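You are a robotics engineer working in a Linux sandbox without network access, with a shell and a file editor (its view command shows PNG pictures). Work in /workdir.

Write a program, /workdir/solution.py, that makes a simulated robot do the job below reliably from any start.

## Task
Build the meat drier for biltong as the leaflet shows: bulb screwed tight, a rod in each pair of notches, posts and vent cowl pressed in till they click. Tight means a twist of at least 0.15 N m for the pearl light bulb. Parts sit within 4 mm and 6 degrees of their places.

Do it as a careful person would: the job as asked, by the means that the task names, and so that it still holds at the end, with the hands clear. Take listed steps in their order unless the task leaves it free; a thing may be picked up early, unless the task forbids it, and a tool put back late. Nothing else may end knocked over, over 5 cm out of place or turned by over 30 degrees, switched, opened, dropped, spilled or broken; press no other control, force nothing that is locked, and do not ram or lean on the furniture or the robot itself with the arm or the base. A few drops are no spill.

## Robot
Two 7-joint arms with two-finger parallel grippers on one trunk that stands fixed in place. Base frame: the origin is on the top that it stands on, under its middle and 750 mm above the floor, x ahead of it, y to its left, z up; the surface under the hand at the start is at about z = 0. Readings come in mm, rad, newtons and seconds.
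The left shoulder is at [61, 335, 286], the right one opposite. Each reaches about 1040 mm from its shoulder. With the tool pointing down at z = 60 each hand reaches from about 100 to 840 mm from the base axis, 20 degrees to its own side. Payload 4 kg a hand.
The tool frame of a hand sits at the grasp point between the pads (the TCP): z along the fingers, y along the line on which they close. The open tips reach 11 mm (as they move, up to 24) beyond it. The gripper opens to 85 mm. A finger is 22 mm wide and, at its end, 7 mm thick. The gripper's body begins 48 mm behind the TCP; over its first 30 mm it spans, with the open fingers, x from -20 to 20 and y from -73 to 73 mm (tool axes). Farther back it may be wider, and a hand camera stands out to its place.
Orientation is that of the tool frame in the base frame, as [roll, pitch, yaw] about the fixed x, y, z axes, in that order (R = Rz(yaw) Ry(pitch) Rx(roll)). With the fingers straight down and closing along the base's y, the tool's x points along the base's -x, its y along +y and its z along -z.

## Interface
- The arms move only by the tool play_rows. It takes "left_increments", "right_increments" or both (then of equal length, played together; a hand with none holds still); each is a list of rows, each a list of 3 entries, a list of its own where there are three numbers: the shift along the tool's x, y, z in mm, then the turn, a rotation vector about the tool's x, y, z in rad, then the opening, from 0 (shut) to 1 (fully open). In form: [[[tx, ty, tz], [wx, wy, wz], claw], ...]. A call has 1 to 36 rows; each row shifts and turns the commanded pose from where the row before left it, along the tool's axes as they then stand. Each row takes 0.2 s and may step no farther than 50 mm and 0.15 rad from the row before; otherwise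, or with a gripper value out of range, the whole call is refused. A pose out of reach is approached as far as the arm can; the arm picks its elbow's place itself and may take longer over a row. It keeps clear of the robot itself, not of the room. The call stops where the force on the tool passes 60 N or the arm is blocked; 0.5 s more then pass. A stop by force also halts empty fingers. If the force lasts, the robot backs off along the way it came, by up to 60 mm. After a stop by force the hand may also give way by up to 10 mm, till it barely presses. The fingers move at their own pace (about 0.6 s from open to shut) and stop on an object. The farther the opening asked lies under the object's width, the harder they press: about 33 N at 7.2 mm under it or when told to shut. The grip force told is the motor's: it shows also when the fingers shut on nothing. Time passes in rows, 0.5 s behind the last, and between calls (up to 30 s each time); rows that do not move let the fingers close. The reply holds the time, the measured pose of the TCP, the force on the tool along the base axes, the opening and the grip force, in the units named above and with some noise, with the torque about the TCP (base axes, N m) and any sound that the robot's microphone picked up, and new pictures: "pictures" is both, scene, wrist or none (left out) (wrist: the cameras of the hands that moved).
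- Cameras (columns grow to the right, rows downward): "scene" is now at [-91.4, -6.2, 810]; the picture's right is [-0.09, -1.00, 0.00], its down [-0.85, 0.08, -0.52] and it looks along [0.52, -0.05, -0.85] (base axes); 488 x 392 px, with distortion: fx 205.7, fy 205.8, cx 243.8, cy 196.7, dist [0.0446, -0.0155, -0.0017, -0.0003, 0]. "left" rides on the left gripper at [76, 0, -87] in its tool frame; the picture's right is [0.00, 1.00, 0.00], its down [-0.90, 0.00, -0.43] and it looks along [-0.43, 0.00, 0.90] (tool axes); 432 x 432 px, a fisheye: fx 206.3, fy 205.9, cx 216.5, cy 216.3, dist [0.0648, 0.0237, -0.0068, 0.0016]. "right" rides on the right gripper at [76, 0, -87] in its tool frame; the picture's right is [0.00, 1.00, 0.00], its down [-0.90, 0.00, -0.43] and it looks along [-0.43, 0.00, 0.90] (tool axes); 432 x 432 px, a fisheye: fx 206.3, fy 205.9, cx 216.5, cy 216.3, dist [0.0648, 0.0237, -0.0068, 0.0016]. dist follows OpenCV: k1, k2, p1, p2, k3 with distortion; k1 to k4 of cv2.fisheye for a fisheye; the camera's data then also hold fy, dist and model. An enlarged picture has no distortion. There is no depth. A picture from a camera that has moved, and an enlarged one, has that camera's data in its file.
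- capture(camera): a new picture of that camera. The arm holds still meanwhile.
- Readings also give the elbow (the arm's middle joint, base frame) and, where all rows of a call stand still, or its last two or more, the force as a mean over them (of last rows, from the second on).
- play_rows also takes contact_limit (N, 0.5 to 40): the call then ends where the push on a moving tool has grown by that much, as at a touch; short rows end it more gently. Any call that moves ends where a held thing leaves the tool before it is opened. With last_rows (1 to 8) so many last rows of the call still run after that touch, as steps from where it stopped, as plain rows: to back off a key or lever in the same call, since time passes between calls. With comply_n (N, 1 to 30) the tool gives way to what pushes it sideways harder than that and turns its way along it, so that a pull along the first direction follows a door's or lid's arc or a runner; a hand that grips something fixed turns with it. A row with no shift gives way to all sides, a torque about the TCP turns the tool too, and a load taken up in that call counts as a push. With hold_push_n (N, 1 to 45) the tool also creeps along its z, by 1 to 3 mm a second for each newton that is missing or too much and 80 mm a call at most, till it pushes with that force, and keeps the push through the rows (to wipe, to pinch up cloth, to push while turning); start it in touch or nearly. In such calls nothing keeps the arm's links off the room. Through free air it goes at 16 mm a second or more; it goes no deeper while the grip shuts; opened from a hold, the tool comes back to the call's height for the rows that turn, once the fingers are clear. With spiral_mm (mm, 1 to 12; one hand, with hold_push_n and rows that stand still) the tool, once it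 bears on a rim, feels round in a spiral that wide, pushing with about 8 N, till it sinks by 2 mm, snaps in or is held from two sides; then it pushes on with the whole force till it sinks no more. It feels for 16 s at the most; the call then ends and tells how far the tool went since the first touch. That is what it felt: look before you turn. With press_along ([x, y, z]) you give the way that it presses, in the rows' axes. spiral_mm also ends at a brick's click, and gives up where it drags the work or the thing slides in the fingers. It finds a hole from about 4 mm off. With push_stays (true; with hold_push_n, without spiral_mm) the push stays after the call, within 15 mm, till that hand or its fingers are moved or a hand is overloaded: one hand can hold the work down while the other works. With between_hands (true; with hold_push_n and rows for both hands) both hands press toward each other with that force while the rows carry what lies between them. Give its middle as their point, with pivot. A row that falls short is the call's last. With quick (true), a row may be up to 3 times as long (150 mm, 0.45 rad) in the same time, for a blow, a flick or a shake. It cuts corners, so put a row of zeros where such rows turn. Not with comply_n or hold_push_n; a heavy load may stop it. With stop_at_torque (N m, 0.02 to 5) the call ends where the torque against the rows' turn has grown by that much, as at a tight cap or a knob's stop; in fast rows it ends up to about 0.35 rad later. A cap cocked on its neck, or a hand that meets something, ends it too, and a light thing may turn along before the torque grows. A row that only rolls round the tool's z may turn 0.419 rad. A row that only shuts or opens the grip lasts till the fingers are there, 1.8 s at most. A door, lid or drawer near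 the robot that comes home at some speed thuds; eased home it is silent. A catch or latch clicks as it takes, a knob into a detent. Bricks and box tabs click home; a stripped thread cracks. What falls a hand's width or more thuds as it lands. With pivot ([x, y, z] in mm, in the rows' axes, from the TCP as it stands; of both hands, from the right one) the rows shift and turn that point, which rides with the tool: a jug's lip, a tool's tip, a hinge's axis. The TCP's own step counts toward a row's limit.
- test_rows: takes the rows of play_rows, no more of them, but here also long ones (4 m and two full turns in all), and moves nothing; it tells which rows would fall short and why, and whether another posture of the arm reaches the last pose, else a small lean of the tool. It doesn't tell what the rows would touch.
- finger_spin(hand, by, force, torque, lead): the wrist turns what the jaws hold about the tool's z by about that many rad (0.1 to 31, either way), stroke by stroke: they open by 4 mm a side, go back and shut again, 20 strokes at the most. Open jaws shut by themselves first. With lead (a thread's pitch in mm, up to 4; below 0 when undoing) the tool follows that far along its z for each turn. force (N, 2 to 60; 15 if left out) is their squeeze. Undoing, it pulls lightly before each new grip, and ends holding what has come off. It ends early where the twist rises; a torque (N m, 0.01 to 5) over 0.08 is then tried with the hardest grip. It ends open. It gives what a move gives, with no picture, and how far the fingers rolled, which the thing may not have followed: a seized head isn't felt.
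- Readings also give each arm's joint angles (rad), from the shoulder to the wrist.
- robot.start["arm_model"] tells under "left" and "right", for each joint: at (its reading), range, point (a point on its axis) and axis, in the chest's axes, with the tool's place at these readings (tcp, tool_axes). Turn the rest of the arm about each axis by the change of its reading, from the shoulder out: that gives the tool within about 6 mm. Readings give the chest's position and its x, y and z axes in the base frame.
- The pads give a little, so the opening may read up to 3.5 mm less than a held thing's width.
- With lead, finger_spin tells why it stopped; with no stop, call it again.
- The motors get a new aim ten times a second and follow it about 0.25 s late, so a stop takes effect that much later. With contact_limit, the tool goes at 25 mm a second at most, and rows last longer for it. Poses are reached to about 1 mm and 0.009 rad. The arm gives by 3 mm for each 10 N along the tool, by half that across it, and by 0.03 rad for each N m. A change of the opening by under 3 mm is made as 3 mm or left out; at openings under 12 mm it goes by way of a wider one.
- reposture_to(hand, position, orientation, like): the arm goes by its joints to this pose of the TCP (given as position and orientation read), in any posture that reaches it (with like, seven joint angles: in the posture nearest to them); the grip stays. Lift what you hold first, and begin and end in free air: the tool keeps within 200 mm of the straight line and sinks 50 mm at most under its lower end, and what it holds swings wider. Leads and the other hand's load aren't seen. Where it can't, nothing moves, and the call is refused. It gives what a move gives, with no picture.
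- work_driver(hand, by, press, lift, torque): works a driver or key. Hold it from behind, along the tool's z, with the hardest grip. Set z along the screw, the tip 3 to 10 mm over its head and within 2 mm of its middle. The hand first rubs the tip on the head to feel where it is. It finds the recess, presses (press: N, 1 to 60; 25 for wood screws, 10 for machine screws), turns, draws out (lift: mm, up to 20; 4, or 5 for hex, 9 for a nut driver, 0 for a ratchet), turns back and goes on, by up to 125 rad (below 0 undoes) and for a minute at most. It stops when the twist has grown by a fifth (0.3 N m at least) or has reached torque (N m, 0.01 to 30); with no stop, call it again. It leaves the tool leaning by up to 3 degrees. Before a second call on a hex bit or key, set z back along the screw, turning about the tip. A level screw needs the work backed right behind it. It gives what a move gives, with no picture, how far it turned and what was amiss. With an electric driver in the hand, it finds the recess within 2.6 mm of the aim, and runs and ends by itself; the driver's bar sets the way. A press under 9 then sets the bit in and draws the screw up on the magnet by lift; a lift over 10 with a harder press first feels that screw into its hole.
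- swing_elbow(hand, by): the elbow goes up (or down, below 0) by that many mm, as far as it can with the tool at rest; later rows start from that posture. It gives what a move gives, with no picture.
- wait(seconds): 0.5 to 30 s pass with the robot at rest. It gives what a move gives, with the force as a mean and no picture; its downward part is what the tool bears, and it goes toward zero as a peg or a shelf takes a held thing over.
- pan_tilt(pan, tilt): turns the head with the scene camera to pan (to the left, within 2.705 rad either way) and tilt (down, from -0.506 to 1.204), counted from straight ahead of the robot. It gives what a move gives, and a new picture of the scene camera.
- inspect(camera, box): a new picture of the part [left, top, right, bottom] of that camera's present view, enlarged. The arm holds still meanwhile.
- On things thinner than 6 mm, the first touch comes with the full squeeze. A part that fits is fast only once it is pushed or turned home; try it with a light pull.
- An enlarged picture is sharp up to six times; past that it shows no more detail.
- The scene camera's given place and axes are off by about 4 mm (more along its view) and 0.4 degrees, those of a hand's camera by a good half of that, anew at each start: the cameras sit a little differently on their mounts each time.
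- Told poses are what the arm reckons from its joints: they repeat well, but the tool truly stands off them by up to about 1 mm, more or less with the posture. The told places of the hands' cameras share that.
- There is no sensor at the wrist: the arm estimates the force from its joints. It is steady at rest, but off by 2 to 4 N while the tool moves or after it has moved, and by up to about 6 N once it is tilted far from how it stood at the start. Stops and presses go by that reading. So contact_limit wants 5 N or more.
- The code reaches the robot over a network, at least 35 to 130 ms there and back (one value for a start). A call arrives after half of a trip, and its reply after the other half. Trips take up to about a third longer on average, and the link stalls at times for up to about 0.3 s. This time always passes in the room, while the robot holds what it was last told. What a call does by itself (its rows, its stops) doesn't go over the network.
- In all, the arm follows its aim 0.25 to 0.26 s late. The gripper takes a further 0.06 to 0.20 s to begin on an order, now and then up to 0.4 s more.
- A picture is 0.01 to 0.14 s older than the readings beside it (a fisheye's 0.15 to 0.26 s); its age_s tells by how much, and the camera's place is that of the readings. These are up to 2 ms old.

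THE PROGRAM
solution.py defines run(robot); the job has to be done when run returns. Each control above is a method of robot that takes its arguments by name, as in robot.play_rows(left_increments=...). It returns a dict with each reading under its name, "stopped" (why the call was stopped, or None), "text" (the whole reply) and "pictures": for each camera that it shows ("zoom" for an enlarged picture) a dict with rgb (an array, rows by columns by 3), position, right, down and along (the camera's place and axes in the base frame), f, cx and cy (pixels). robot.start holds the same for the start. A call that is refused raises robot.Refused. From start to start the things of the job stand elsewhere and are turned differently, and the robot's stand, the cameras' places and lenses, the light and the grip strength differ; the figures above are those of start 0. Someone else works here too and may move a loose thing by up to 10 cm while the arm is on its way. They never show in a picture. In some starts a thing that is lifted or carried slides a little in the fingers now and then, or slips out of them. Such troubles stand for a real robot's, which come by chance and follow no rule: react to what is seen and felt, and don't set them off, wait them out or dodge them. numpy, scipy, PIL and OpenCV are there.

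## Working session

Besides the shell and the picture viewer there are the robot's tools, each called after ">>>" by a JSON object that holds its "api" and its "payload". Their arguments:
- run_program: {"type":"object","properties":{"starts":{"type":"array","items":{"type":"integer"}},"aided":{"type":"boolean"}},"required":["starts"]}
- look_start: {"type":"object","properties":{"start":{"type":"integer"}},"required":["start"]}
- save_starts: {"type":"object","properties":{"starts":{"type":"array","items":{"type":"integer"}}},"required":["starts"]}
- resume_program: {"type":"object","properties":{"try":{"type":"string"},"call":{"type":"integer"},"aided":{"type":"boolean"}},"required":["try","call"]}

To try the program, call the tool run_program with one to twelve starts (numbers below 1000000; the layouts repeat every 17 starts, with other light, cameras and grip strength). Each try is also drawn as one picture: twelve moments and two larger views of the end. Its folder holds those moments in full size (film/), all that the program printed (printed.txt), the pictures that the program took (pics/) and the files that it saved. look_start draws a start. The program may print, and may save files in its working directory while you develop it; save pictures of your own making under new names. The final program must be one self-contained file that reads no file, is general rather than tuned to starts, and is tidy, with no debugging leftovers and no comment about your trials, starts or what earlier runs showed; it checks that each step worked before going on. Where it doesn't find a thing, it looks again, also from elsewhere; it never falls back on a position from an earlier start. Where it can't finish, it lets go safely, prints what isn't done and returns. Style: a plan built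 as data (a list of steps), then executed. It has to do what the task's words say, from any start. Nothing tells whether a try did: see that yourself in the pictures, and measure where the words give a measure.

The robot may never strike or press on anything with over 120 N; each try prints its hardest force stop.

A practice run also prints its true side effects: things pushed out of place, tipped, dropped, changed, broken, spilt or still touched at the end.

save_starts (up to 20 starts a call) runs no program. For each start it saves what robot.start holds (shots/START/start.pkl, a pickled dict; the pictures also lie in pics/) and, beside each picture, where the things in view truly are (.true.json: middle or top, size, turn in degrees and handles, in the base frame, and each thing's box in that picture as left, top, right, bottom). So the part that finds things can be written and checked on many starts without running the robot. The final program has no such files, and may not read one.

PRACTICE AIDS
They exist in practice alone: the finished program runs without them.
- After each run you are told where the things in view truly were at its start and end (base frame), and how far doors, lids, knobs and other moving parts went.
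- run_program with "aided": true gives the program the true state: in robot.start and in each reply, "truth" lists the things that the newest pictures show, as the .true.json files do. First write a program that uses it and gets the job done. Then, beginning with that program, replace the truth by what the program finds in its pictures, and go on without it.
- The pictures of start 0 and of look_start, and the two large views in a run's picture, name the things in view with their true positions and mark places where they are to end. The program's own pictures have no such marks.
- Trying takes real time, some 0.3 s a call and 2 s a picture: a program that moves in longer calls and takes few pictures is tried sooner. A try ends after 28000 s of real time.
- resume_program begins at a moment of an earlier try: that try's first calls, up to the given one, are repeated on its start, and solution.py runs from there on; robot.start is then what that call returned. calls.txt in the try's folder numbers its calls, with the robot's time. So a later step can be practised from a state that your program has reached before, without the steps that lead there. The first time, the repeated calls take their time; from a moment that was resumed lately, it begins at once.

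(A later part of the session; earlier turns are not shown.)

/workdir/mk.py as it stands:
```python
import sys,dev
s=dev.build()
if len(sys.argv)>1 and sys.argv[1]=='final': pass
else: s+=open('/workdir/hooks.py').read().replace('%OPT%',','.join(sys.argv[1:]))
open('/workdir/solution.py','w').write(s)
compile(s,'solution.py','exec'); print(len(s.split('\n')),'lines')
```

```bash
cd /workdir; cat hooks.py; grep -n "> build" runs/051_start118/log.txt | head -3; grep -n "> build" runs/051_start117/log.txt | tail -5; python3 mk.py "resume='/workdir/runs/051_start118/state00.pkl'" until=2
```

```text
# ======== development hooks
import sys as _sys, time as _time, pickle as _pickle, os as _os, traceback as _tb
np.set_printoptions(precision=1, suppress=True, linewidth=200)
_OPT = dict(%OPT%)
_S = dict(calls=0, pics=0, truth={}, t=0, depth=0, t0=_time.time())
_log = None
def _say(*a):
    print(f"{_S['calls']:4d} {_S['t']:6.1f}", ' ' * _S['depth'], *a, file=_log)
_B = upright((484.7, -94.9, 0), 135)
def _uv(p): return apply(inverse(_B), p)
def _pose(p): return f"{_uv(p[:3,3])} z{np.round(inverse(_B)[:3,:3]@p[:3,2],2).tolist()} h{heading(p)-135:.1f}"
_NAMES = {'bulb':'pearl light bulb','guard':'bulb guard','post':'corner post','end panel':'end panel','pane':'clear side pane','rod':'hanging rod','lid':'drier lid','cowl':'vent cowl','base':'drier base'}
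def _err(kind, pose):
    T = _S['truth'].get(_NAMES.get(kind.name))
    if not T: return ''
    c = apply(pose, (kind.body.min(0) + kind.body.max(0)) / 2)
    t = min(T, key=lambda t: np.linalg.norm(c - t['centre']))
    return f"ERR{inverse(_B)[:3,:3]@(c - t['centre'])} tilt{t.get('tilt')}"
class _Robot:
    def __init__(s, r): s.r = r; s.start = r.start; s.Refused = r.Refused
    def __getattr__(s, n):
        def f(**k):
            _fault(k)
            r = getattr(s.r, n)(**k); _S['calls'] += 1; _S['t'] = r.get('t', _S['t'])
            if r.get('truth'):
                T = {}
                for t in r['truth']: T.setdefault(t['name'], []).append(t)
                b = _S.get('builder'); seen = _S.setdefault('seen', {})
                for name, ts in T.items():
                    for t in ts:
                        c = np.array(t['centre']); old = seen.setdefault(name, [])
                        if not any(np.linalg.norm(c - o) < 4 for o in old):
                            mine = b and _S.get('busy') and _NAMES.get(_S['busy']) == name
                            if old and not mine and len(old) >= {'corner post': 4, 'end panel': 2, 'clear side pane': 2, 'hanging rod': 3}.get(name, 1):
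                                o = min(old, key=lambda o: np.linalg.norm(c - o)); _say('MOVED', name, _uv(o), '->', _uv(c))
                            old.append(c)
                _S['truth'].update(T)
            if n not in ('capture', 'inspect'):
                text = r['text']; heard = [l for l in text.split('\n') if 'heard' in l or 'rolled' in l or 'strokes' in l or 'short' in l]
                opts = {a: b for a, b in k.items() if 'increments' not in a and a not in ('hand','position','orientation','like')}
                rows = len(k.get('right_increments', []))
                if _OPT.get('moves', 1) or r['stopped'] or heard:
                    _say('.', n[:4], rows, opts or '', _uv(r['right_position']), 'w%.1f' % r['right_grip_width'], 'F', np.round(r['right_wrist_force']).astype(int).tolist(), 'J', np.round(r['right_joint angles'], 1).tolist(), (r['stopped'] or '').replace('the force on the tool changed by as much as was asked', 'TOUCH')[:90], *heard)
            return r
        return f
def _wrap(cls, name, show=lambda s, r, *a, **k: '', before=None):
    old = getattr(cls, name)
    def new(s, *a, **k):
        if before: _say('>', name, before(s, *a, **k))
        _S['depth'] += 1; t = _time.process_time()
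        try: r = old(s, *a, **k)
        finally: _S['depth'] -= 1
        x = show(s, r, *a, **k)
        if x is not None: _say('<', name, x, '(%.0fs)' % (_time.process_time() - t))
        return r
    setattr(cls, name, new)
def _taken(s, r, *a, **k):
    _S['pics'] += 1; r.number = _S['pics']
    if _OPT.get('keep', 1):
        d = dict(r.data); d['rgb'] = cv2.imencode('.jpg', d['rgb'], [cv2.IMWRITE_JPEG_QUALITY, 95])[1]
        _pickle.dump(dict(data=d, mount=r.mount.copy(), boxes=r.arm_boxes, tool=s.arm.pose, truth=_S['truth'], things=[(t.kind.name, t.pose) for t in s.things]), open(f'k{r.number:03d}.pkl', 'wb'))
_wrap(Seeker, 'take', _taken)
def _fitted(s, r, thing, pictures, doubt, pose=None, pivot=None, shape=None):
    sn = next(n for n, v in globals().items() if v is (shape or thing.kind.shape))
    _pickle.dump(dict(call=_S['calls'], shape=sn, kind=thing.kind.name, guess=thing.pose if pose is None else pose, pose=r[0], q=r[1], doubt=doubt, pivot=pivot, pics=[p.number for p in pictures], mounts=[p.mount.copy() for p in pictures]), open('fits.pkl', 'ab'))
    _S['fits'] = _S.get('fits', 0) + 1
    return f"#{_S['fits']-1} {sn} q{r[1]:.2f} {_pose(r[0])} {_err(thing.kind, r[0])}"
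_wrap(Seeker, 'fit', _fitted)
_wrap(Seeker, 'calibrate', lambda s, r, *a: f"{np.round(s.lenses['right'].mount,2).tolist()} {_pose(s.base.pose)}")
_wrap(Seeker, 'sight_in', lambda s, r: f"{np.round(s.lenses['scene'].mount,2).tolist()}")
_wrap(Seeker, 'detect', lambda s, r, t, *a: f"{t.kind.name} {len(r)} " + (f"{_pose(r[0])} {_err(t.kind, r[0])}" if r else ''))
_wrap(Seeker, 'seek', before=lambda s, t: t.kind.name)
_wrap(Builder, 'choose', lambda s, r, *a: str(np.round(r, 1).tolist()))
def _looked(s, r, pictures=(), doubt=1):
    b = s.held.kind.body; d = np.linalg.norm(apply(r, b) - apply(s.grip, b), axis=1).max()
    _pickle.dump(dict(call=_S['calls'], kind=s.held.kind.name, tool=s.arm.pose, old=s.grip, new=r, width=s.arm.width, fit=_S['fits'] - 1, doubt=doubt, truth=_S['truth'].get(_NAMES[s.held.kind.name])), open('looks.pkl', 'ab'))
    return f"check_grip {'SLID' if d > 6 else ''} grip {r[:3,3]} {turn_of(r @ s.held.kind.grasps[0])} {_err(s.held.kind, s.arm.pose @ r)}"
_wrap(Builder, 'look_at_grip', _looked)
_go = Arm.go
def _going(s, *goals, **k):
    start = s.aim; r = _go(s, *goals, **k)
    if r and 'passed its limit' in str(r):
        _say('WAY', [(np.round(_uv(g[:3, 3])).tolist(), round(s.split(g)[0])) for g in (start,) + goals], s.reply['text'])
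    return r
Arm.go = _going
if _OPT.get('chunk'):
    _rows = _Robot.__getattr__
    def _play(s, right_increments=None, **k):
        f = _rows(s, 'play_rows'); b = _S.get('builder')
        if not (b and b.held and k.get('contact_limit') in (10, 15)): return f(right_increments=right_increments, **k)
        n = _OPT['chunk']
        for i in range(0, len(right_increments), n):
            r = f(right_increments=right_increments[i:i + n], pictures='scene', **k)
            for t in r.get('truth', []):
                if t['name'] == _NAMES[b.held.kind.name] and np.linalg.norm((np.array(t['centre']) - r['right_position'])[:2]) < 90:
                    _say('   TRUE', _uv(t['centre']), {a: v for a, v in t.items() if a not in ('name', 'centre', 'box', 'size', 'handles')})
            if r['stopped']: break
        return r
    _Robot.play_rows = _play
if _OPT.get('drop'):
    _rows2 = _Robot.__getattr__
    def _play2(s, right_increments=None, **k):
        f = _rows2(s, 'play_rows'); b = _S.get('builder')
        if right_increments is None: return f(**k)
        if b and b.held and k.get('contact_limit') == 10 and b.held.kind.name in _OPT.get('on', b.held.kind.name):
            left = _S.setdefault('legs', {}); key = id(b.held); n = len(right_increments) - 1
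            i = left.setdefault(key, int(_dice.integers(*_OPT['drop']))); left[key] -= n
            if 0 <= i < n and b.hovering(b.held.kind, b.held.pose) < 70:
                if i:
                    r = f(right_increments=right_increments[:i], **k)
                    if r['stopped']: return r
                z = [0, 0, 0]; f(right_increments=[[z, z, (b.held.kind.width + 3) / 85], [z, z, right_increments[0][2]], [z, z, right_increments[0][2]]])
                _say('FAULT drop in row', i); right_increments = right_increments[i:]
                r = f(right_increments=right_increments, pictures='scene', **k)
                for t in r.get('truth', []):
                    if t['name'] == _NAMES[b.held.kind.name] and np.linalg.norm((np.array(t['centre']) - r['right_position'])[:2]) < 90:
                        _say('   TRUE', _uv(t['centre']), {a: v for a, v in t.items() if a not in ('name', 'centre', 'box', 'size', 'handles')})
                return r
        return f(right_increments=right_increments, **k)
    _Robot.play_rows = _play2
_init = Builder.__init__
def _keep(s, robot): _S['builder'] = s; _init(s, robot)
Builder.__init__ = _keep
_dice = np.random.default_rng(int(_time.time()))
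def _fault(k):
    b = _S.get('builder'); rows = k.get('right_increments')
    if not (_OPT.get('faults') and b and b.held and rows and len(rows) > 1 and 'hold_push_n' not in k): return
    if b.held.kind.name not in _OPT.get('on', b.held.kind.name) or b.hovering(b.held.kind, b.held.pose) > 70: return
    if np.linalg.norm(np.sum([r[0] for r in rows], 0)) < 10 or rows[0][0][2] > 1.5 and abs(rows[0][0][0]) < .5: return
    if _dice.random() < _OPT['faults']:
        i = _dice.integers(len(rows) - 1); rows[i][2] = (b.held.kind.width + 1.5) / 85
        if _OPT.get('gape') and _S.setdefault('gapes', 0) < _OPT['gape'] and len(rows) > 10:
            _S['gapes'] += 1; i = _OPT.get('row', 4)
            for r in rows[i:i + 4]: r[2] = (b.held.kind.width + 12) / 85
        elif _OPT.get('gape'): rows[i][2] = rows[i - 1][2]; return
        _say('FAULT in row', i, 'of', len(rows))
_wrap(Builder, 'insert', lambda s, r, step, *a: f"height {s.height(step):.1f}", lambda s, *a: '')
_wrap(Builder, 'standing', lambda s, r, *a: None if r == np.inf else f'{r:.1f}')
_wrap(Builder, 'line_up', lambda s, r, a, b, d: 'again' if d > 1 else None)
_wrap(Builder, 'press', lambda s, r, step: f"{r} height {s.height(step):.1f}")
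_wrap(Builder, 'screw', lambda s, r, step: f"{r} height {s.height(step):.1f}")
_wrap(Builder, 'push_home', lambda s, r, p: f"{r}", lambda *a: '')
if _OPT.get('nopress'): Builder.press = lambda s, step: False
for _n in ('pick', 'bring', 'release', 'recover', 'put_aside', 'nudge'): _wrap(Builder, _n, lambda *a, **k: None, lambda *a, **k: '')
def _state(s):
    return dict(things=[(t.kind.name, t.pose, t.seat) for t in s.things], mounts={c: l.mount for c, l in s.lenses.items()}, hand_camera=s.hand_camera, lenses={c: l.data for c, l in s.lenses.items()}, aim=s.arm.aim, opening=s.arm.opening, start=s.robot.start, calls=_S['calls'])
_wrap(Builder, 'pane_depth', lambda s, r: f'{r:.0f}')
_move = Builder.move
def _moving(s, *a, **k):
    if s.held: _S['busy'] = s.held.kind.name
    return _move(s, *a, **k)
Builder.move = _moving
def _begin(s, step):
    _S['busy'] = None
    n = [p is step for p in PLAN].index(True)
    if n in _OPT.get('jolt', ()):
        c = s.base.pose[:3, 3]; J = shift(*c) @ upright(_B[:3, :3] @ (30, -70, 0), 12) @ shift(*-c)
        for t in s.things:
            if t is s.base or t.seat is not None: t.pose = J @ t.pose
    _pickle.dump(dict(_state(s), step=n), open(f'state{n:02d}.pkl', 'wb'))
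    return f"==================== {n} {step.words} real {_time.time()-_S['t0']:.0f}s"
def _built(s, r, step):
    p = [t for t in s.things if t.seat is step.seat][0]; m, t = offset(p.kind, p.pose, s.base.pose @ step.seat)
    return f"DONE {step.words} miss {m} tilt {t:.1f}"
_wrap(Builder, 'build', _built, _begin)
def _traced(name):
    old = getattr(Builder, name)
    def new(s, *a):
        try: return old(s, *a)
        except (Trouble, Lost): raise
        except Exception: print(_tb.format_exc()); raise
    setattr(Builder, name, new)
for _n in ('build', 'find_all', 'get_ready'): _traced(_n)
_run = run
def run(robot):
    global _log, print, PLAN
    _log = open('log.txt', 'w', buffering=1)
    robot = _Robot(robot)
    import builtins
    def print(*a, file=None):
        builtins.print(*a, file=_log)
        if file is None and not str(a[0]).startswith('Done'): builtins.print(*a)
    try:
        if _OPT.get('resume'):
            st = _pickle.load(open(_OPT['resume'], 'rb')); now = robot.start; robot.start = st['start']; _S['calls'] = st['calls']
            def ready(s):
                kinds = {k.name: k for k in globals().values() if isinstance(k, Kind)}
                s.things = [Thing(kinds[n], p, seat) for n, p, seat in st['things']]
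                s.board, s.base = s.things[:2]; s.unseen = 0
                for c in s.lenses: s.lenses[c].mount[:] = st['mounts'][c]
                s.arm.read(robot.wait(seconds=.5)); s.arm.aim = s.arm.pose; s.arm.opening = st['opening']
                if _OPT.get('lying'): next(t for t in s.things if t.kind is POST_KIND).pose = _B @ shift(156, -66, 49)
            Builder.get_ready = ready; Builder.find_all = lambda s: None
            old = Builder.build
            Builder.build = lambda s, step: old(s, step) if [p is step for p in PLAN].index(True) >= st['step'] else None
        if _OPT.get('until') is not None: PLAN = PLAN[:_OPT['until']]
        _run(robot)
    except Exception:
        print(_tb.format_exc())
    print(f"real {_time.time()-_S['t0']:.0f}s cpu {_time.process_time():.0f}s calls {_S['calls']} pics {_S['pics']} mem {__import__('resource').getrusage(0).ru_maxrss//1024}")
79:  44  102.0  > build ==================== 0 screw in the bulb real 227s
719: 385  663.2  > build ==================== 6 slide in end panel 1 real 607s
818: 429  728.4  > build ==================== 7 slide in end panel 2 real 659s
952: 487  832.8  > build ==================== 8 slide in clear pane 1 real 740s
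1147: 586  943.4  > build ==================== 9 slide in clear pane 2 real 854s
1323: 677 1057.8  > build ==================== 10 lay rod 1 in its notches real 962s
2004 lines
```

```bash
cd /workdir; sed -n 79,175p runs/051_start118/log.txt | cut -c1-190 | grep -v "< fit"
```

```text
  44  102.0  > build ==================== 0 screw in the bulb real 227s
  45  105.8   . play 12  [-89.2 117.5 189.5] w85.2 F [0, 0, 1] J [0.2, 0.4, -0.2, 1.8, 0.3, 1.0, 0.2] 
  47  108.3   . play 8  [-202.8  199.4  174.9] w85.2 F [1, 1, 1] J [-0.4, 0.5, -0.3, 1.7, -0.0, 1.0, 1.0] 
  48  108.3   < choose [4.7, 67.0, 12.0, 1.0] (0s)
  48  108.3   > pick 
  49  113.3    . play 14  [-174.6   57.3   82.1] w85.2 F [1, 1, 0] J [0.1, 1.1, 0.0, 0.9, -0.1, 1.7, -0.1] 
  50  114.5    . play 2  [-174.6   57.3   82.1] w60.5 F [1, 1, 0] J [0.1, 1.1, 0.0, 0.9, -0.1, 1.7, -0.1] 
  52  115.7    . play 2 {'contact_limit': 20} [-176.8   55.9   81.5] w60.0 F [1, 2, 0] J [0.1, 1.1, -0.0, 0.8, -0.1, 1.7, -0.1] 
  53  116.6    . play 2  [-176.1   55.3   81.3] w60.0 F [0, 1, 0] J [0.1, 1.1, -0.0, 0.8, -0.1, 1.7, -0.1] 
  54  118.8    . play 7 {'contact_limit': 10} [-160.4   68.7   47. ] w60.0 F [1, 2, 0] J [0.1, 1.1, -0.0, 1.0, -0.1, 1.6, -0.1] 
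  55  120.5    . play 1  [-160.4   68.7   46.9] w44.0 F [1, 2, 0] J [0.1, 1.1, -0.0, 1.0, -0.1, 1.6, -0.1] 
  55  120.5   > bring 
  56  124.0    . play 8 {'contact_limit': 10} [-160.4   68.8  112. ] w44.0 F [0, 2, -2] J [0.1, 1.0, -0.0, 0.9, -0.1, 1.7, -0.1] 
  58  124.0    < look_at_grip check_grip  grip [-1.1  0.3 14.1] [ -2.3 -44.3  -0.4] ERR[-1.5 -0.3  0.3] tilt77 (1s)
  59  126.3    . play 3 {'contact_limit': 10} [-142.8   69.2  112.8] w44.0 F [1, 1, 0] J [0.1, 1.0, -0.0, 1.0, -0.1, 1.7, -0.1] 
  61  126.3    < look_at_grip check_grip  grip [-0.9  0.  14.2] [ -2.3 -44.4  -0.1] ERR[-1.4 -0.9  0.9] tilt77 (1s)
  62  129.1    . play 5 {'contact_limit': 10} [-115.3   69.1  113.3] w44.0 F [-1, 0, -2] J [0.2, 0.9, -0.0, 1.2, -0.1, 1.5, -0.2] 
  64  129.1    < look_at_grip check_grip  grip [-1.1  0.2 14.5] [ -1.9 -46.4  -0.1] ERR[-0.8 -0.6  1.2] tilt73 (1s)
  65  131.1    . play 3 {'contact_limit': 10} [-115.3   69.   113. ] w44.0 F [1, 1, -1] J [0.2, 0.8, 0.0, 1.3, -0.0, 1.3, -0.3] 
  67  131.1    < look_at_grip check_grip  grip [-1.2  0.  14.7] [ -2.2 -47.6  -0.4] ERR[-0.5  0.3  1.5] tilt64 (1s)
  68  133.0    . play 3 {'contact_limit': 10} [-114.8   68.9  112.9] w44.0 F [2, 0, 0] J [0.3, 0.7, 0.1, 1.5, -0.0, 1.1, -0.4] 
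  70  133.0    < look_at_grip check_grip  grip [-1.5 -0.3 15.1] [ -1.5 -51.1  -1.1] ERR[-0.2 -0.   1.2] tilt56 (1s)
  71  135.0    . play 3 {'contact_limit': 10} [-114.9   68.4  112.8] w44.0 F [1, 1, 0] J [0.4, 0.6, 0.1, 1.6, 0.1, 1.0, -0.5] 
  73  135.0    < look_at_grip check_grip  grip [-1.2  0.2 14.7] [ -2.1 -48.5  -1.1] ERR[-0.3 -0.   1.3] tilt47 (1s)
  74  137.0    . play 3 {'contact_limit': 10} [-114.8   69.3  112.7] w44.0 F [2, 0, 0] J [0.5, 0.6, 0.2, 1.8, 0.1, 0.8, -0.7] 
  76  137.0    < look_at_grip check_grip  grip [-0.8 -0.3 14.4] [ -2.1 -48.   -2. ] ERR[-0.4 -0.2  1. ] tilt38 (1s)
  77  138.6    . play 1 {'contact_limit': 10} [-115.2   69.4  111.9] w44.0 F [1, 0, 1] J [0.6, 0.6, 0.3, 1.8, 0.2, 0.7, -0.8] 
  78  140.2    . play 3  [-115.2   68.9  112.4] w37.5 F [1, 0, 2] J [0.6, 0.6, 0.3, 1.8, 0.2, 0.7, -0.8] 
  78  140.2    FAULT drop in row 1
  79  141.2    . play 2 {'pictures': 'scene', 'contact_limit': 10} [-115.    68.7  112.7] w37.5 F [0, 0, 2] J [0.7, 0.6, 0.3, 1.9, 0.2, 0.6, -0.9] 
  79  141.2       TRUE [-133.2   56.4   31. ] {'yaw': 128.0, 'tilt': 77, 'foot_top_z': [-7.0, 70.0]}
screw in the bulb: the bulb slipped out of the fingers
  79  141.2   > recover 
  80  144.2    . play 6 {'contact_limit': 15} [-95.2  68.5 169.3] w37.5 F [1, 0, 0] J [0.7, 0.4, 0.4, 1.9, 0.2, 0.8, -0.9] 
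  81  146.5   . play 8  [ 11.7  68.8 230.8] w37.5 F [0, 0, 1] J [0.8, 0.4, 0.3, 1.7, 0.1, 1.2, -0.9] 
  83  149.0   . play 8  [-106.6  142.9  245.3] w37.5 F [1, 0, 2] J [0.2, 0.3, 0.3, 1.7, -0.3, 1.2, -0.2] 
  85  149.0   > seek bulb
  86  153.7    . play 11  [-44.3 -76.9 363.7] w37.5 F [0, 0, 1] J [0.6, 0.7, 0.3, 0.7, -0.2, 1.8, -1.2] 
  88  156.7    . play 10  [ 58.6 119.9 347. ] w37.5 F [1, 0, 2] J [1.1, -0.0, 0.3, 1.8, 0.3, 1.2, -1.8] 
  90  159.8    . play 10  [-139.7  130.5  391.3] w37.5 F [2, 2, 2] J [0.3, 0.4, 0.7, 1.2, -0.5, 1.8, -0.5] 
  91  159.8    < detect bulb 1 [-136.7   45.5   34.9] z[-0.33, -0.92, 0.2] h-110.0 ERR[0.7 0.6 1.4] tilt77 (1s)
  92  164.3    . play 11  [-11.   70.9 163.3] w37.5 F [1, 0, 2] J [1.2, 0.4, 0.8, 2.1, 0.0, 0.6, -1.4] 
  94  167.1    . play 9  [-112.9   28.6  208.8] w37.5 F [1, 2, 3] J [0.3, 0.8, 0.2, 1.1, -0.3, 1.6, -0.9] 
  95  167.1   < seek  (3s)
  95  167.1   < choose [inf, 0.0, 0.0, 0.0] (0s)
  95  167.1   > put_aside 
  96  172.9   . play 14  [-145.7  -78.8  346.8] w37.5 F [0, 1, 1] J [0.3, 0.8, 0.1, 0.5, -0.1, 1.8, -0.1] 
  98  176.0   . play 11  [-347.8   88.   266.8] w37.5 F [2, 3, 1] J [-0.1, 0.8, 0.1, 0.8, -0.0, 1.5, 0.3] 
  99  176.0   > put_aside 
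  99  176.0    < choose [0.1, 0.0, 1.0, 1.0] (0s)
  99  176.0    < choose [0.5, 0.0, 1.0, 1.0] (0s)
  99  176.0    < choose [0.1, 0.0, 1.0, 0.0] (0s)
  99  176.0    < choose [0.5, 0.0, 1.0, 0.0] (0s)
  99  176.0    > pick 
 100  183.6     . play 32  [-301.2  -48.9   72.7] w37.5 F [1, 1, 2] J [0.2, 1.1, 0.2, 0.8, -0.2, 1.3, -0.8] 
 101  185.0     . play 2  [-301.1  -48.9   72.7] w74.5 F [2, 2, 2] J [0.2, 1.1, 0.2, 0.8, -0.2, 1.3, -0.8] 
 103  186.2     . play 2 {'contact_limit': 20} [-300.5  -50.1   73.6] w74.5 F [1, 2, 2] J [0.2, 1.1, 0.2, 0.8, -0.2, 1.3, -0.8] 
 104  187.7     . play 4 {'contact_limit': 10} [-300.9  -50.1   51.8] w74.5 F [1, 0, 2] J [0.2, 1.1, 0.2, 0.8, -0.2, 1.2, -0.8] 
 105  189.3     . play 1  [-301.1  -49.6   52.3] w54.0 F [2, 1, 1] J [0.2, 1.1, 0.2, 0.8, -0.2, 1.2, -0.8] 
 106  190.8    . play 3 {'contact_limit': 10} [-301.2  -49.4   65.5] w54.0 F [1, 1, -2] J [0.2, 1.1, 0.2, 0.8, -0.2, 1.3, -0.8] 
```

>>> {"api": "resume_program", "payload": {"try": "051_start118", "call": 80, "aided": true}}

```text
start 118: the program ran to its end; ended at 438 s after 157 calls; force stops 0; side effects: none; picture: runs/052_start118/film.png
truly, at the start (base frame, mm): bulb guard middle [634.0, -362.0, 59.0], turned 68.0 degrees; end panel middle [285.0, 19.0, 111.0], turned 135.0 degrees; clear side pane middle [203.0, 101.0, 111.0], turned 135.0 degrees; end panel middle [246.0, 58.0, 111.0], turned 135.0 degrees; clear side pane middle [161.0, 143.0, 111.0], turned 135.0 degrees; hanging rod middle [527.0, -52.0, 28.0], turned 135.0 degrees; hanging rod middle [557.0, -22.0, 28.0], turned 135.0 degrees; hanging rod middle [587.0, 7.0, 28.0], turned 135.0 degrees; drier lid middle [732.0, -272.0, 29.0], turned 135.0 degrees; pearl light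 bulb middle [529.0, -257.0, 31.0], turned 97.0 degrees; corner post middle [410.0, 156.0, 121.0], turned 135.0 degrees; corner post middle [370.0, 195.0, 121.0], turned 135.0 degrees; corner post middle [331.0, 235.0, 121.0], turned 135.0 degrees; corner post middle [291.0, 274.0, 121.0], turned 135.0 degrees; vent cowl middle [694.0, -467.0, 28.0], turned 151.0 degrees; drier base middle [438.0, -141.0, 40.0], turned 135.0 degrees
truly, at the end (base frame, mm): bulb guard middle [438.0, -141.0, 87.0], turned 67.0 degrees; end panel middle [285.0, 19.0, 111.0], turned 135.0 degrees; clear side pane middle [203.0, 101.0, 111.0], turned 135.0 degrees; end panel middle [246.0, 58.0, 111.0], turned 135.0 degrees; clear side pane middle [161.0, 143.0, 111.0], turned 135.0 degrees; hanging rod middle [527.0, -52.0, 28.0], turned 135.0 degrees; hanging rod middle [557.0, -22.0, 28.0], turned 135.0 degrees; hanging rod middle [587.0, 7.0, 28.0], turned 135.0 degrees; drier lid middle [732.0, -272.0, 29.0], turned 135.0 degrees; pearl light bulb middle [438.0, -141.0, 83.0], turned 152.0 degrees; corner post middle [410.0, 156.0, 121.0], turned 135.0 degrees; corner post middle [370.0, 195.0, 121.0], turned 135.0 degrees; corner post middle [331.0, 235.0, 121.0], turned 135.0 degrees; corner post middle [291.0, 274.0, 121.0], turned 135.0 degrees; vent cowl middle [694.0, -467.0, 28.0], turned 151.0 degrees; drier base middle [438.0, -141.0, 40.0], turned 134.0 degrees
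real 270s cpu 49s calls 201 pics 75 mem 230
```

```bash
cd /workdir; cut -c1-170 runs/052_start118/log.txt | grep -v "< fit" | head -90
```

```text
  45  145.2  . wait 0 {'seconds': 0.5} [-95.6  68.7 168.9] w37.5 F [1, 0, 0] J [0.7, 0.5, 0.4, 1.9, 0.2, 0.8, -0.9] 
  45  145.2  > build ==================== 0 screw in the bulb real 49s
  46  147.2   . play 6  [-21.6  75.3 175.4] w84.8 F [1, 0, 2] J [0.7, 0.5, 0.2, 1.8, 0.1, 1.0, -0.8] 
  48  149.8   . play 8  [-134.9  157.4  188.9] w84.8 F [1, 0, 1] J [0.1, 0.4, 0.2, 1.8, -0.3, 1.0, -0.1] 
  49  149.8   < choose [inf, 0.0, 0.0, 0.0] (0s)
  49  149.8   > nudge 
  50  153.2    . play 1  [-134.9  157.4  188.8] w0.0 F [0, 0, 1] J [0.1, 0.4, 0.2, 1.8, -0.3, 1.0, -0.1] 
  51  157.2    . play 17  [-133.3   39.   119.2] w0.0 F [0, 1, 1] J [-0.2, 0.6, -0.3, 1.8, -0.2, 0.6, 1.3] 
  52  163.1    MOVED pearl light bulb [-133.2   56.4   31. ] -> [-147.4   93.2   32. ]
  52  163.1    . play 27 {'contact_limit': 7} [-142.5   61.3   63.2] w0.0 F [2, 2, 1] J [-0.2, 0.7, -0.3, 1.9, -0.2, 0.5, 1.4] 
  53  164.5    MOVED pearl light bulb [-147.4   93.2   32. ] -> [-155.8   98.9   31. ]
  53  164.5    . play 4  [-150.8   79.8  120.7] w0.0 F [2, 2, 1] J [-0.3, 0.6, -0.4, 1.8, -0.2, 0.6, 1.4] 
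  54  167.1   . play 9  [-107.5   92.5  206.5] w0.0 F [1, 0, 4] J [0.5, 0.5, 0.0, 1.7, 0.4, 1.1, 0.6] 
  56  169.7   . play 9  [-200.7  152.6  165.6] w0.0 F [2, 1, 1] J [-0.4, 0.6, -0.3, 1.6, -0.2, 1.1, 1.4] 
  58  169.7   > seek bulb
  59  174.6    . play 11  [-112.6   68.1  388.7] w0.0 F [1, 3, 2] J [0.1, 0.4, -0.3, 1.1, 0.2, 1.7, 0.8] 
  61  177.1    . play 8  [-29.4 190.9 364.2] w0.0 F [2, 1, 1] J [-0.0, 0.0, -0.3, 1.6, 0.0, 1.5, 0.9] 
  63  180.0    . play 10  [-251.6  184.6  347.9] w0.0 F [1, 1, -1] J [-0.4, 0.5, -0.1, 1.1, -0.2, 1.7, 1.5] 
  64  180.0    < detect bulb 1 [-163.7   90.6   34.1] z[-0.62, -0.75, 0.24] h-129.5 ERR[-0.1  1.1  0.1] tilt77 (1s)
  65  183.8    . play 10  [-103.4  195.7  180.3] w0.0 F [2, 2, 2] J [-0.0, 0.3, -0.1, 2.0, 0.0, 0.9, 1.1] 
  67  186.5    . play 9  [-265.   145.5  179.7] w0.0 F [2, 0, 0] J [-0.2, 0.6, -0.1, 1.5, 0.1, 1.1, 1.2] 
  68  186.5   < seek  (3s)
  68  186.5   < choose [4.8, 67.0, 11.0, 1.0] (0s)
  68  186.5   > pick 
  69  194.8    . play 28  [-172.2   64.3   79.8] w0.0 F [0, 0, 0] J [0.3, 1.1, 0.3, 0.9, -0.1, 1.7, -0.1] 
  70  196.4    . play 2  [-172.2   64.3   79.8] w60.5 F [1, 0, 0] J [0.3, 1.1, 0.3, 0.9, -0.1, 1.7, -0.1] 
  72  197.6    . play 2 {'contact_limit': 20} [-172.3   63.    79.8] w60.5 F [0, 0, 0] J [0.3, 1.1, 0.3, 0.9, -0.1, 1.7, -0.1] 
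  73  198.5    . play 2  [-173.7   61.7   80. ] w60.5 F [1, 0, 0] J [0.3, 1.1, 0.3, 0.9, -0.1, 1.7, -0.1] 
  74  199.5    . play 2  [-172.    61.4   79.9] w60.5 F [1, 0, 0] J [0.3, 1.1, 0.3, 0.9, -0.1, 1.7, -0.1] 
  75  200.5    . play 2  [-173.5   61.7   79.9] w60.5 F [1, 0, 0] J [0.3, 1.1, 0.3, 0.9, -0.1, 1.7, -0.1] 
  76  202.7    . play 7 {'contact_limit': 10} [-167.6   81.9   46.1] w60.5 F [0, 2, 0] J [0.3, 1.1, 0.3, 1.0, -0.1, 1.6, -0.1] 
  77  204.2    . play 1  [-167.5   82.    45.9] w44.8 F [1, 1, 0] J [0.3, 1.1, 0.3, 1.0, -0.1, 1.5, -0.1] 
  77  204.2   > bring 
  78  206.6    . play 5 {'contact_limit': 10} [-167.4   81.8   83.7] w44.8 F [1, 1, -1] J [0.3, 1.1, 0.3, 1.0, -0.1, 1.6, -0.1] 
  80  206.6    < look_at_grip check_grip  grip [-1.2 -0.1 14. ] [ -0.3 -45.7  -1.6] ERR[-1.8 -0.6 -0.1] tilt77 (2s)
  81  209.8    . play 3 {'contact_limit': 10} [-161.5   76.4   83.6] w44.8 F [1, 0, 0] J [0.4, 1.0, 0.3, 1.1, -0.1, 1.5, -0.2] 
  83  209.8    < look_at_grip check_grip  grip [-1.2  0.1 13.7] [ -0.8 -44.8  -0.1] ERR[-1.2 -1.1 -0.4] tilt73 (2s)
  84  213.1    . play 3 {'contact_limit': 10} [-161.4   76.8   84.1] w44.8 F [0, 1, 0] J [0.4, 0.9, 0.3, 1.3, -0.0, 1.3, -0.3] 
  86  213.1    < look_at_grip check_grip  grip [-1.5 -0.1 15. ] [ -0.4 -48.2  -1.6] ERR[0.  0.3 0.2] tilt64 (2s)
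  87  216.2    . play 3 {'contact_limit': 10} [-161.7   75.9   84.2] w44.8 F [-1, 1, -1] J [0.5, 0.8, 0.4, 1.5, -0.0, 1.1, -0.4] 
  89  216.2    < look_at_grip check_grip  grip [-1.4 -0.3 13.9] [ -0.8 -45.9   1.1] ERR[-1.4 -0.5  0.6] tilt55 (2s)
  90  219.3    . play 3 {'contact_limit': 10} [-161.9   76.2   84.2] w44.8 F [-1, -1, 0] J [0.6, 0.8, 0.4, 1.6, 0.0, 0.9, -0.5] 
  92  219.3    < look_at_grip check_grip  grip [-1.3 -0.4 13.8] [ -0.8 -48.7  -0.5] ERR[ 0.  -0.2  1.4] tilt47 (2s)
  93  222.4    . play 3 {'contact_limit': 10} [-161.8   76.4   83.6] w44.8 F [-1, 0, -1] J [0.7, 0.7, 0.5, 1.8, 0.1, 0.7, -0.6] 
  95  222.4    < look_at_grip check_grip  grip [-1.3 -0.4 13.7] [ -1.6 -48.3  -0.2] ERR[-0.3 -0.2  1.6] tilt38 (2s)
  96  225.7    . play 4 {'contact_limit': 10} [-161.4   76.1   83.8] w44.8 F [0, -1, 1] J [0.9, 0.7, 0.7, 2.0, 0.1, 0.4, -0.9] 
  98  225.7    < look_at_grip check_grip  grip [-1.3 -0.3 13.9] [ -1.6 -49.2  -0. ] ERR[0.5 0.1 1.7] tilt24 (2s)
  99  230.7    . play 10 {'contact_limit': 10} [-156.5   70.4  110. ] w44.8 F [0, -1, 2] J [1.3, 0.9, 1.0, 2.2, -0.1, -0.1, -1.1] 
 101  230.7    < look_at_grip check_grip  grip [-2.  -0.4 14. ] [  1.2 -51.7   1.2] ERR[ 1.4 -0.1  0.7] tilt1 (1s)
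 102  234.3    . play 5 {'contact_limit': 10} [-121.3   65.3  109.9] w44.8 F [0, -1, 2] J [1.4, 0.9, 1.1, 2.2, -0.1, -0.0, -1.1] 
 104  234.3    < look_at_grip check_grip  grip [-2.2 -0.4 13.6] [  0.7 -53.1   1. ] ERR[1.9 0.8 0.7] tilt1 (1s)
 105  237.2    . play 3 {'contact_limit': 10} [-102.    64.5  109.4] w44.8 F [2, -1, 2] J [1.5, 0.9, 1.1, 2.2, -0.1, 0.0, -1.1] 
 107  237.2    < look_at_grip check_grip  grip [-2.3 -0.2 15.2] [  0.8 -49.7   0.9] ERR[0.4 0.3 0.1] tilt1 (1s)
 108  241.2    . play 6 {'contact_limit': 10} [-82.   64.  137.4] w44.8 F [1, -1, 1] J [1.6, 0.9, 1.2, 2.2, -0.1, 0.1, -1.1] 
 110  241.2    < look_at_grip check_grip  grip [-2.2  0.1 15.1] [  0.2 -49.4  -0.3] ERR[0.4 0.4 0.1] tilt1 (1s)
 111  245.1    . play 6 {'contact_limit': 10} [-36.8  64.3 137.3] w44.8 F [2, -2, 1] J [1.7, 0.9, 1.2, 2.2, -0.2, 0.2, -1.2] 
 113  245.1    < look_at_grip check_grip  grip [-2.3  0.1 15.2] [ -0.  -51.   -0.2] ERR[ 0.7  0.8 -0. ] tilt1 (1s)
 114  248.0    . play 3 {'contact_limit': 10} [-18.6  64.3 137.6] w44.8 F [1, 0, 3] J [1.8, 0.9, 1.2, 2.2, -0.2, 0.3, -1.2] 
 116  248.0    < look_at_grip check_grip  grip [-2.  -0.1 14.4] [  0.3 -52.1   0.1] ERR[1.1 0.7 1. ] tilt1 (1s)
 117  252.2    . play 6 {'contact_limit': 10} [  8.6  69.5 129.4] w44.8 F [0, -2, 2] J [1.8, 1.0, 1.2, 2.2, -0.1, 0.3, -1.4] 
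 117  252.2   > insert 
 121  252.2     < look_at_grip check_grip SLID grip [-2.6 -0.2 14.6] [  0.5 -56.    1.9] ERR[1.8 0.9 0.4] tilt1 (3s)
 122  258.2     . play 3 {'contact_limit': 20} [ 10.4  68.8 130.5] w44.8 F [0, -1, 1] J [1.8, 1.0, 1.0, 2.2, 0.6, 0.4, -2.1] 
 123  260.4    . play 9 {'contact_limit': 7} [ 11.   69.6 113.3] w44.8 F [1, 1, 3] J [1.8, 1.0, 1.0, 2.2, 0.6, 0.3, -2.2] stopped in row 8 (right hand): TOUCH; the comman
 123  260.4   < insert height 7.6 (3s)
 123  260.4   > release 
 124  261.4    . play 1  [ 11.   69.5 113.2] w60.0 F [1, 1, 3] J [1.8, 1.0, 1.0, 2.2, 0.6, 0.3, -2.2] 
 125  262.9    . play 2  [ 42.4  77.9 134.9] w60.0 F [1, -1, 2] J [1.8, 0.9, 0.9, 2.2, 0.7, 0.5, -2.3] 
 126  267.3   . play 18  [113.3 119.4 221.1] w60.0 F [2, 1, 0] J [1.5, 0.1, 0.5, 2.1, 0.4, 0.8, -1.7] 
 128  270.2   . play 9  [ 24.7  52.6 268.7] w60.0 F [-1, 1, 2] J [0.6, 0.5, 0.3, 1.3, -0.3, 1.6, -0.8] 
 129  270.2   < standing 8.6 (0s)
 129  270.2   < choose [0.0, 0.0, 0.0, 1.0] (0s)
 129  270.2   > pick 
 130  273.5    . play 7  [  0.5  67.4 158.6] w60.0 F [1, 2, 1] J [1.0, 0.5, 0.8, 1.8, -0.4, 1.0, -0.6] 
 131  274.5    . play 2  [  0.4  67.5 158.5] w60.0 F [1, 2, 1] J [1.0, 0.5, 0.8, 1.8, -0.4, 1.0, -0.6] 
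 133  275.6    . play 2 {'contact_limit': 20} [  0.4  67.6 157.6] w60.0 F [1, 1, 1] J [1.0, 0.5, 0.8, 1.8, -0.4, 1.0, -0.6] 
 134  276.6    . play 2  [  1.1  65.8 157.7] w60.0 F [2, 1, 1] J [1.0, 0.5, 0.8, 1.8, -0.4, 1.0, -0.6] 
 135  277.6    . play 2  [  0.1  66.5 157.8] w60.0 F [1, 2, 0] J [1.0, 0.5, 0.8, 1.8, -0.4, 1.0, -0.6] 
 136  278.6    . play 2  [  1.8  66.3 157.9] w60.0 F [2, 1, 0] J [1.0, 0.5, 0.8, 1.8, -0.4, 1.0, -0.6] 
 137  281.2    . play 9 {'contact_limit': 10} [  1.1  66.3 106.5] w60.0 F [2, 0, 1] J [0.9, 0.6, 0.7, 1.9, -0.5, 0.8, -0.5] 
 138  282.2    . play 1  [  0.8  66.8 106.4] w44.5 F [2, -3, 1] J [0.9, 0.6, 0.7, 1.9, -0.5, 0.8, -0.5] 
 139  349.6    . fing 0 {'by': 20, 'force': 15, 'torque': 0.25, 'lead': 3.6} [  0.2  66.5 101. ] w64.8 F [1, 1, 2] J [0.7, 0.5, 0.3, 1.9, -0.3, 0.7, -0.7] the twist at th
 139  349.6   < screw True height 2.9 (0s)
 139  349.6   > release 
 140  350.6    . play 1  [  0.2  66.5 101. ] w60.8 F [1, 1, 2] J [0.7, 0.5, 0.3, 1.9, -0.3, 0.7, -0.7] 
 141  351.8    . play 3  [  0.6  67.7 152.4] w60.8 F [2, 1, 1] J [0.7, 0.4, 0.4, 1.9, -0.2, 0.9, -0.7] 
 142  354.4   . play 8  [113.1 118.2 215.7] w60.8 F [1, 0, 2] J [1.6, 0.1, 0.7, 2.2, 0.3, 0.8, -1.7] 
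 144  357.3   . play 9  [ 24.3  51.6 263.9] w60.8 F [1, 1, 0] J [0.6, 0.5, 0.4, 1.3, -0.3, 1.6, -0.7] 
 145  357.3   < standing 1.5 (0s)
 145  357.3  < build DONE screw in the bulb miss [0.2 0.1 1.5] tilt 0.2 (34s)
```

```bash
cd /workdir; python3 mk.py
```

```text
2004 lines
```

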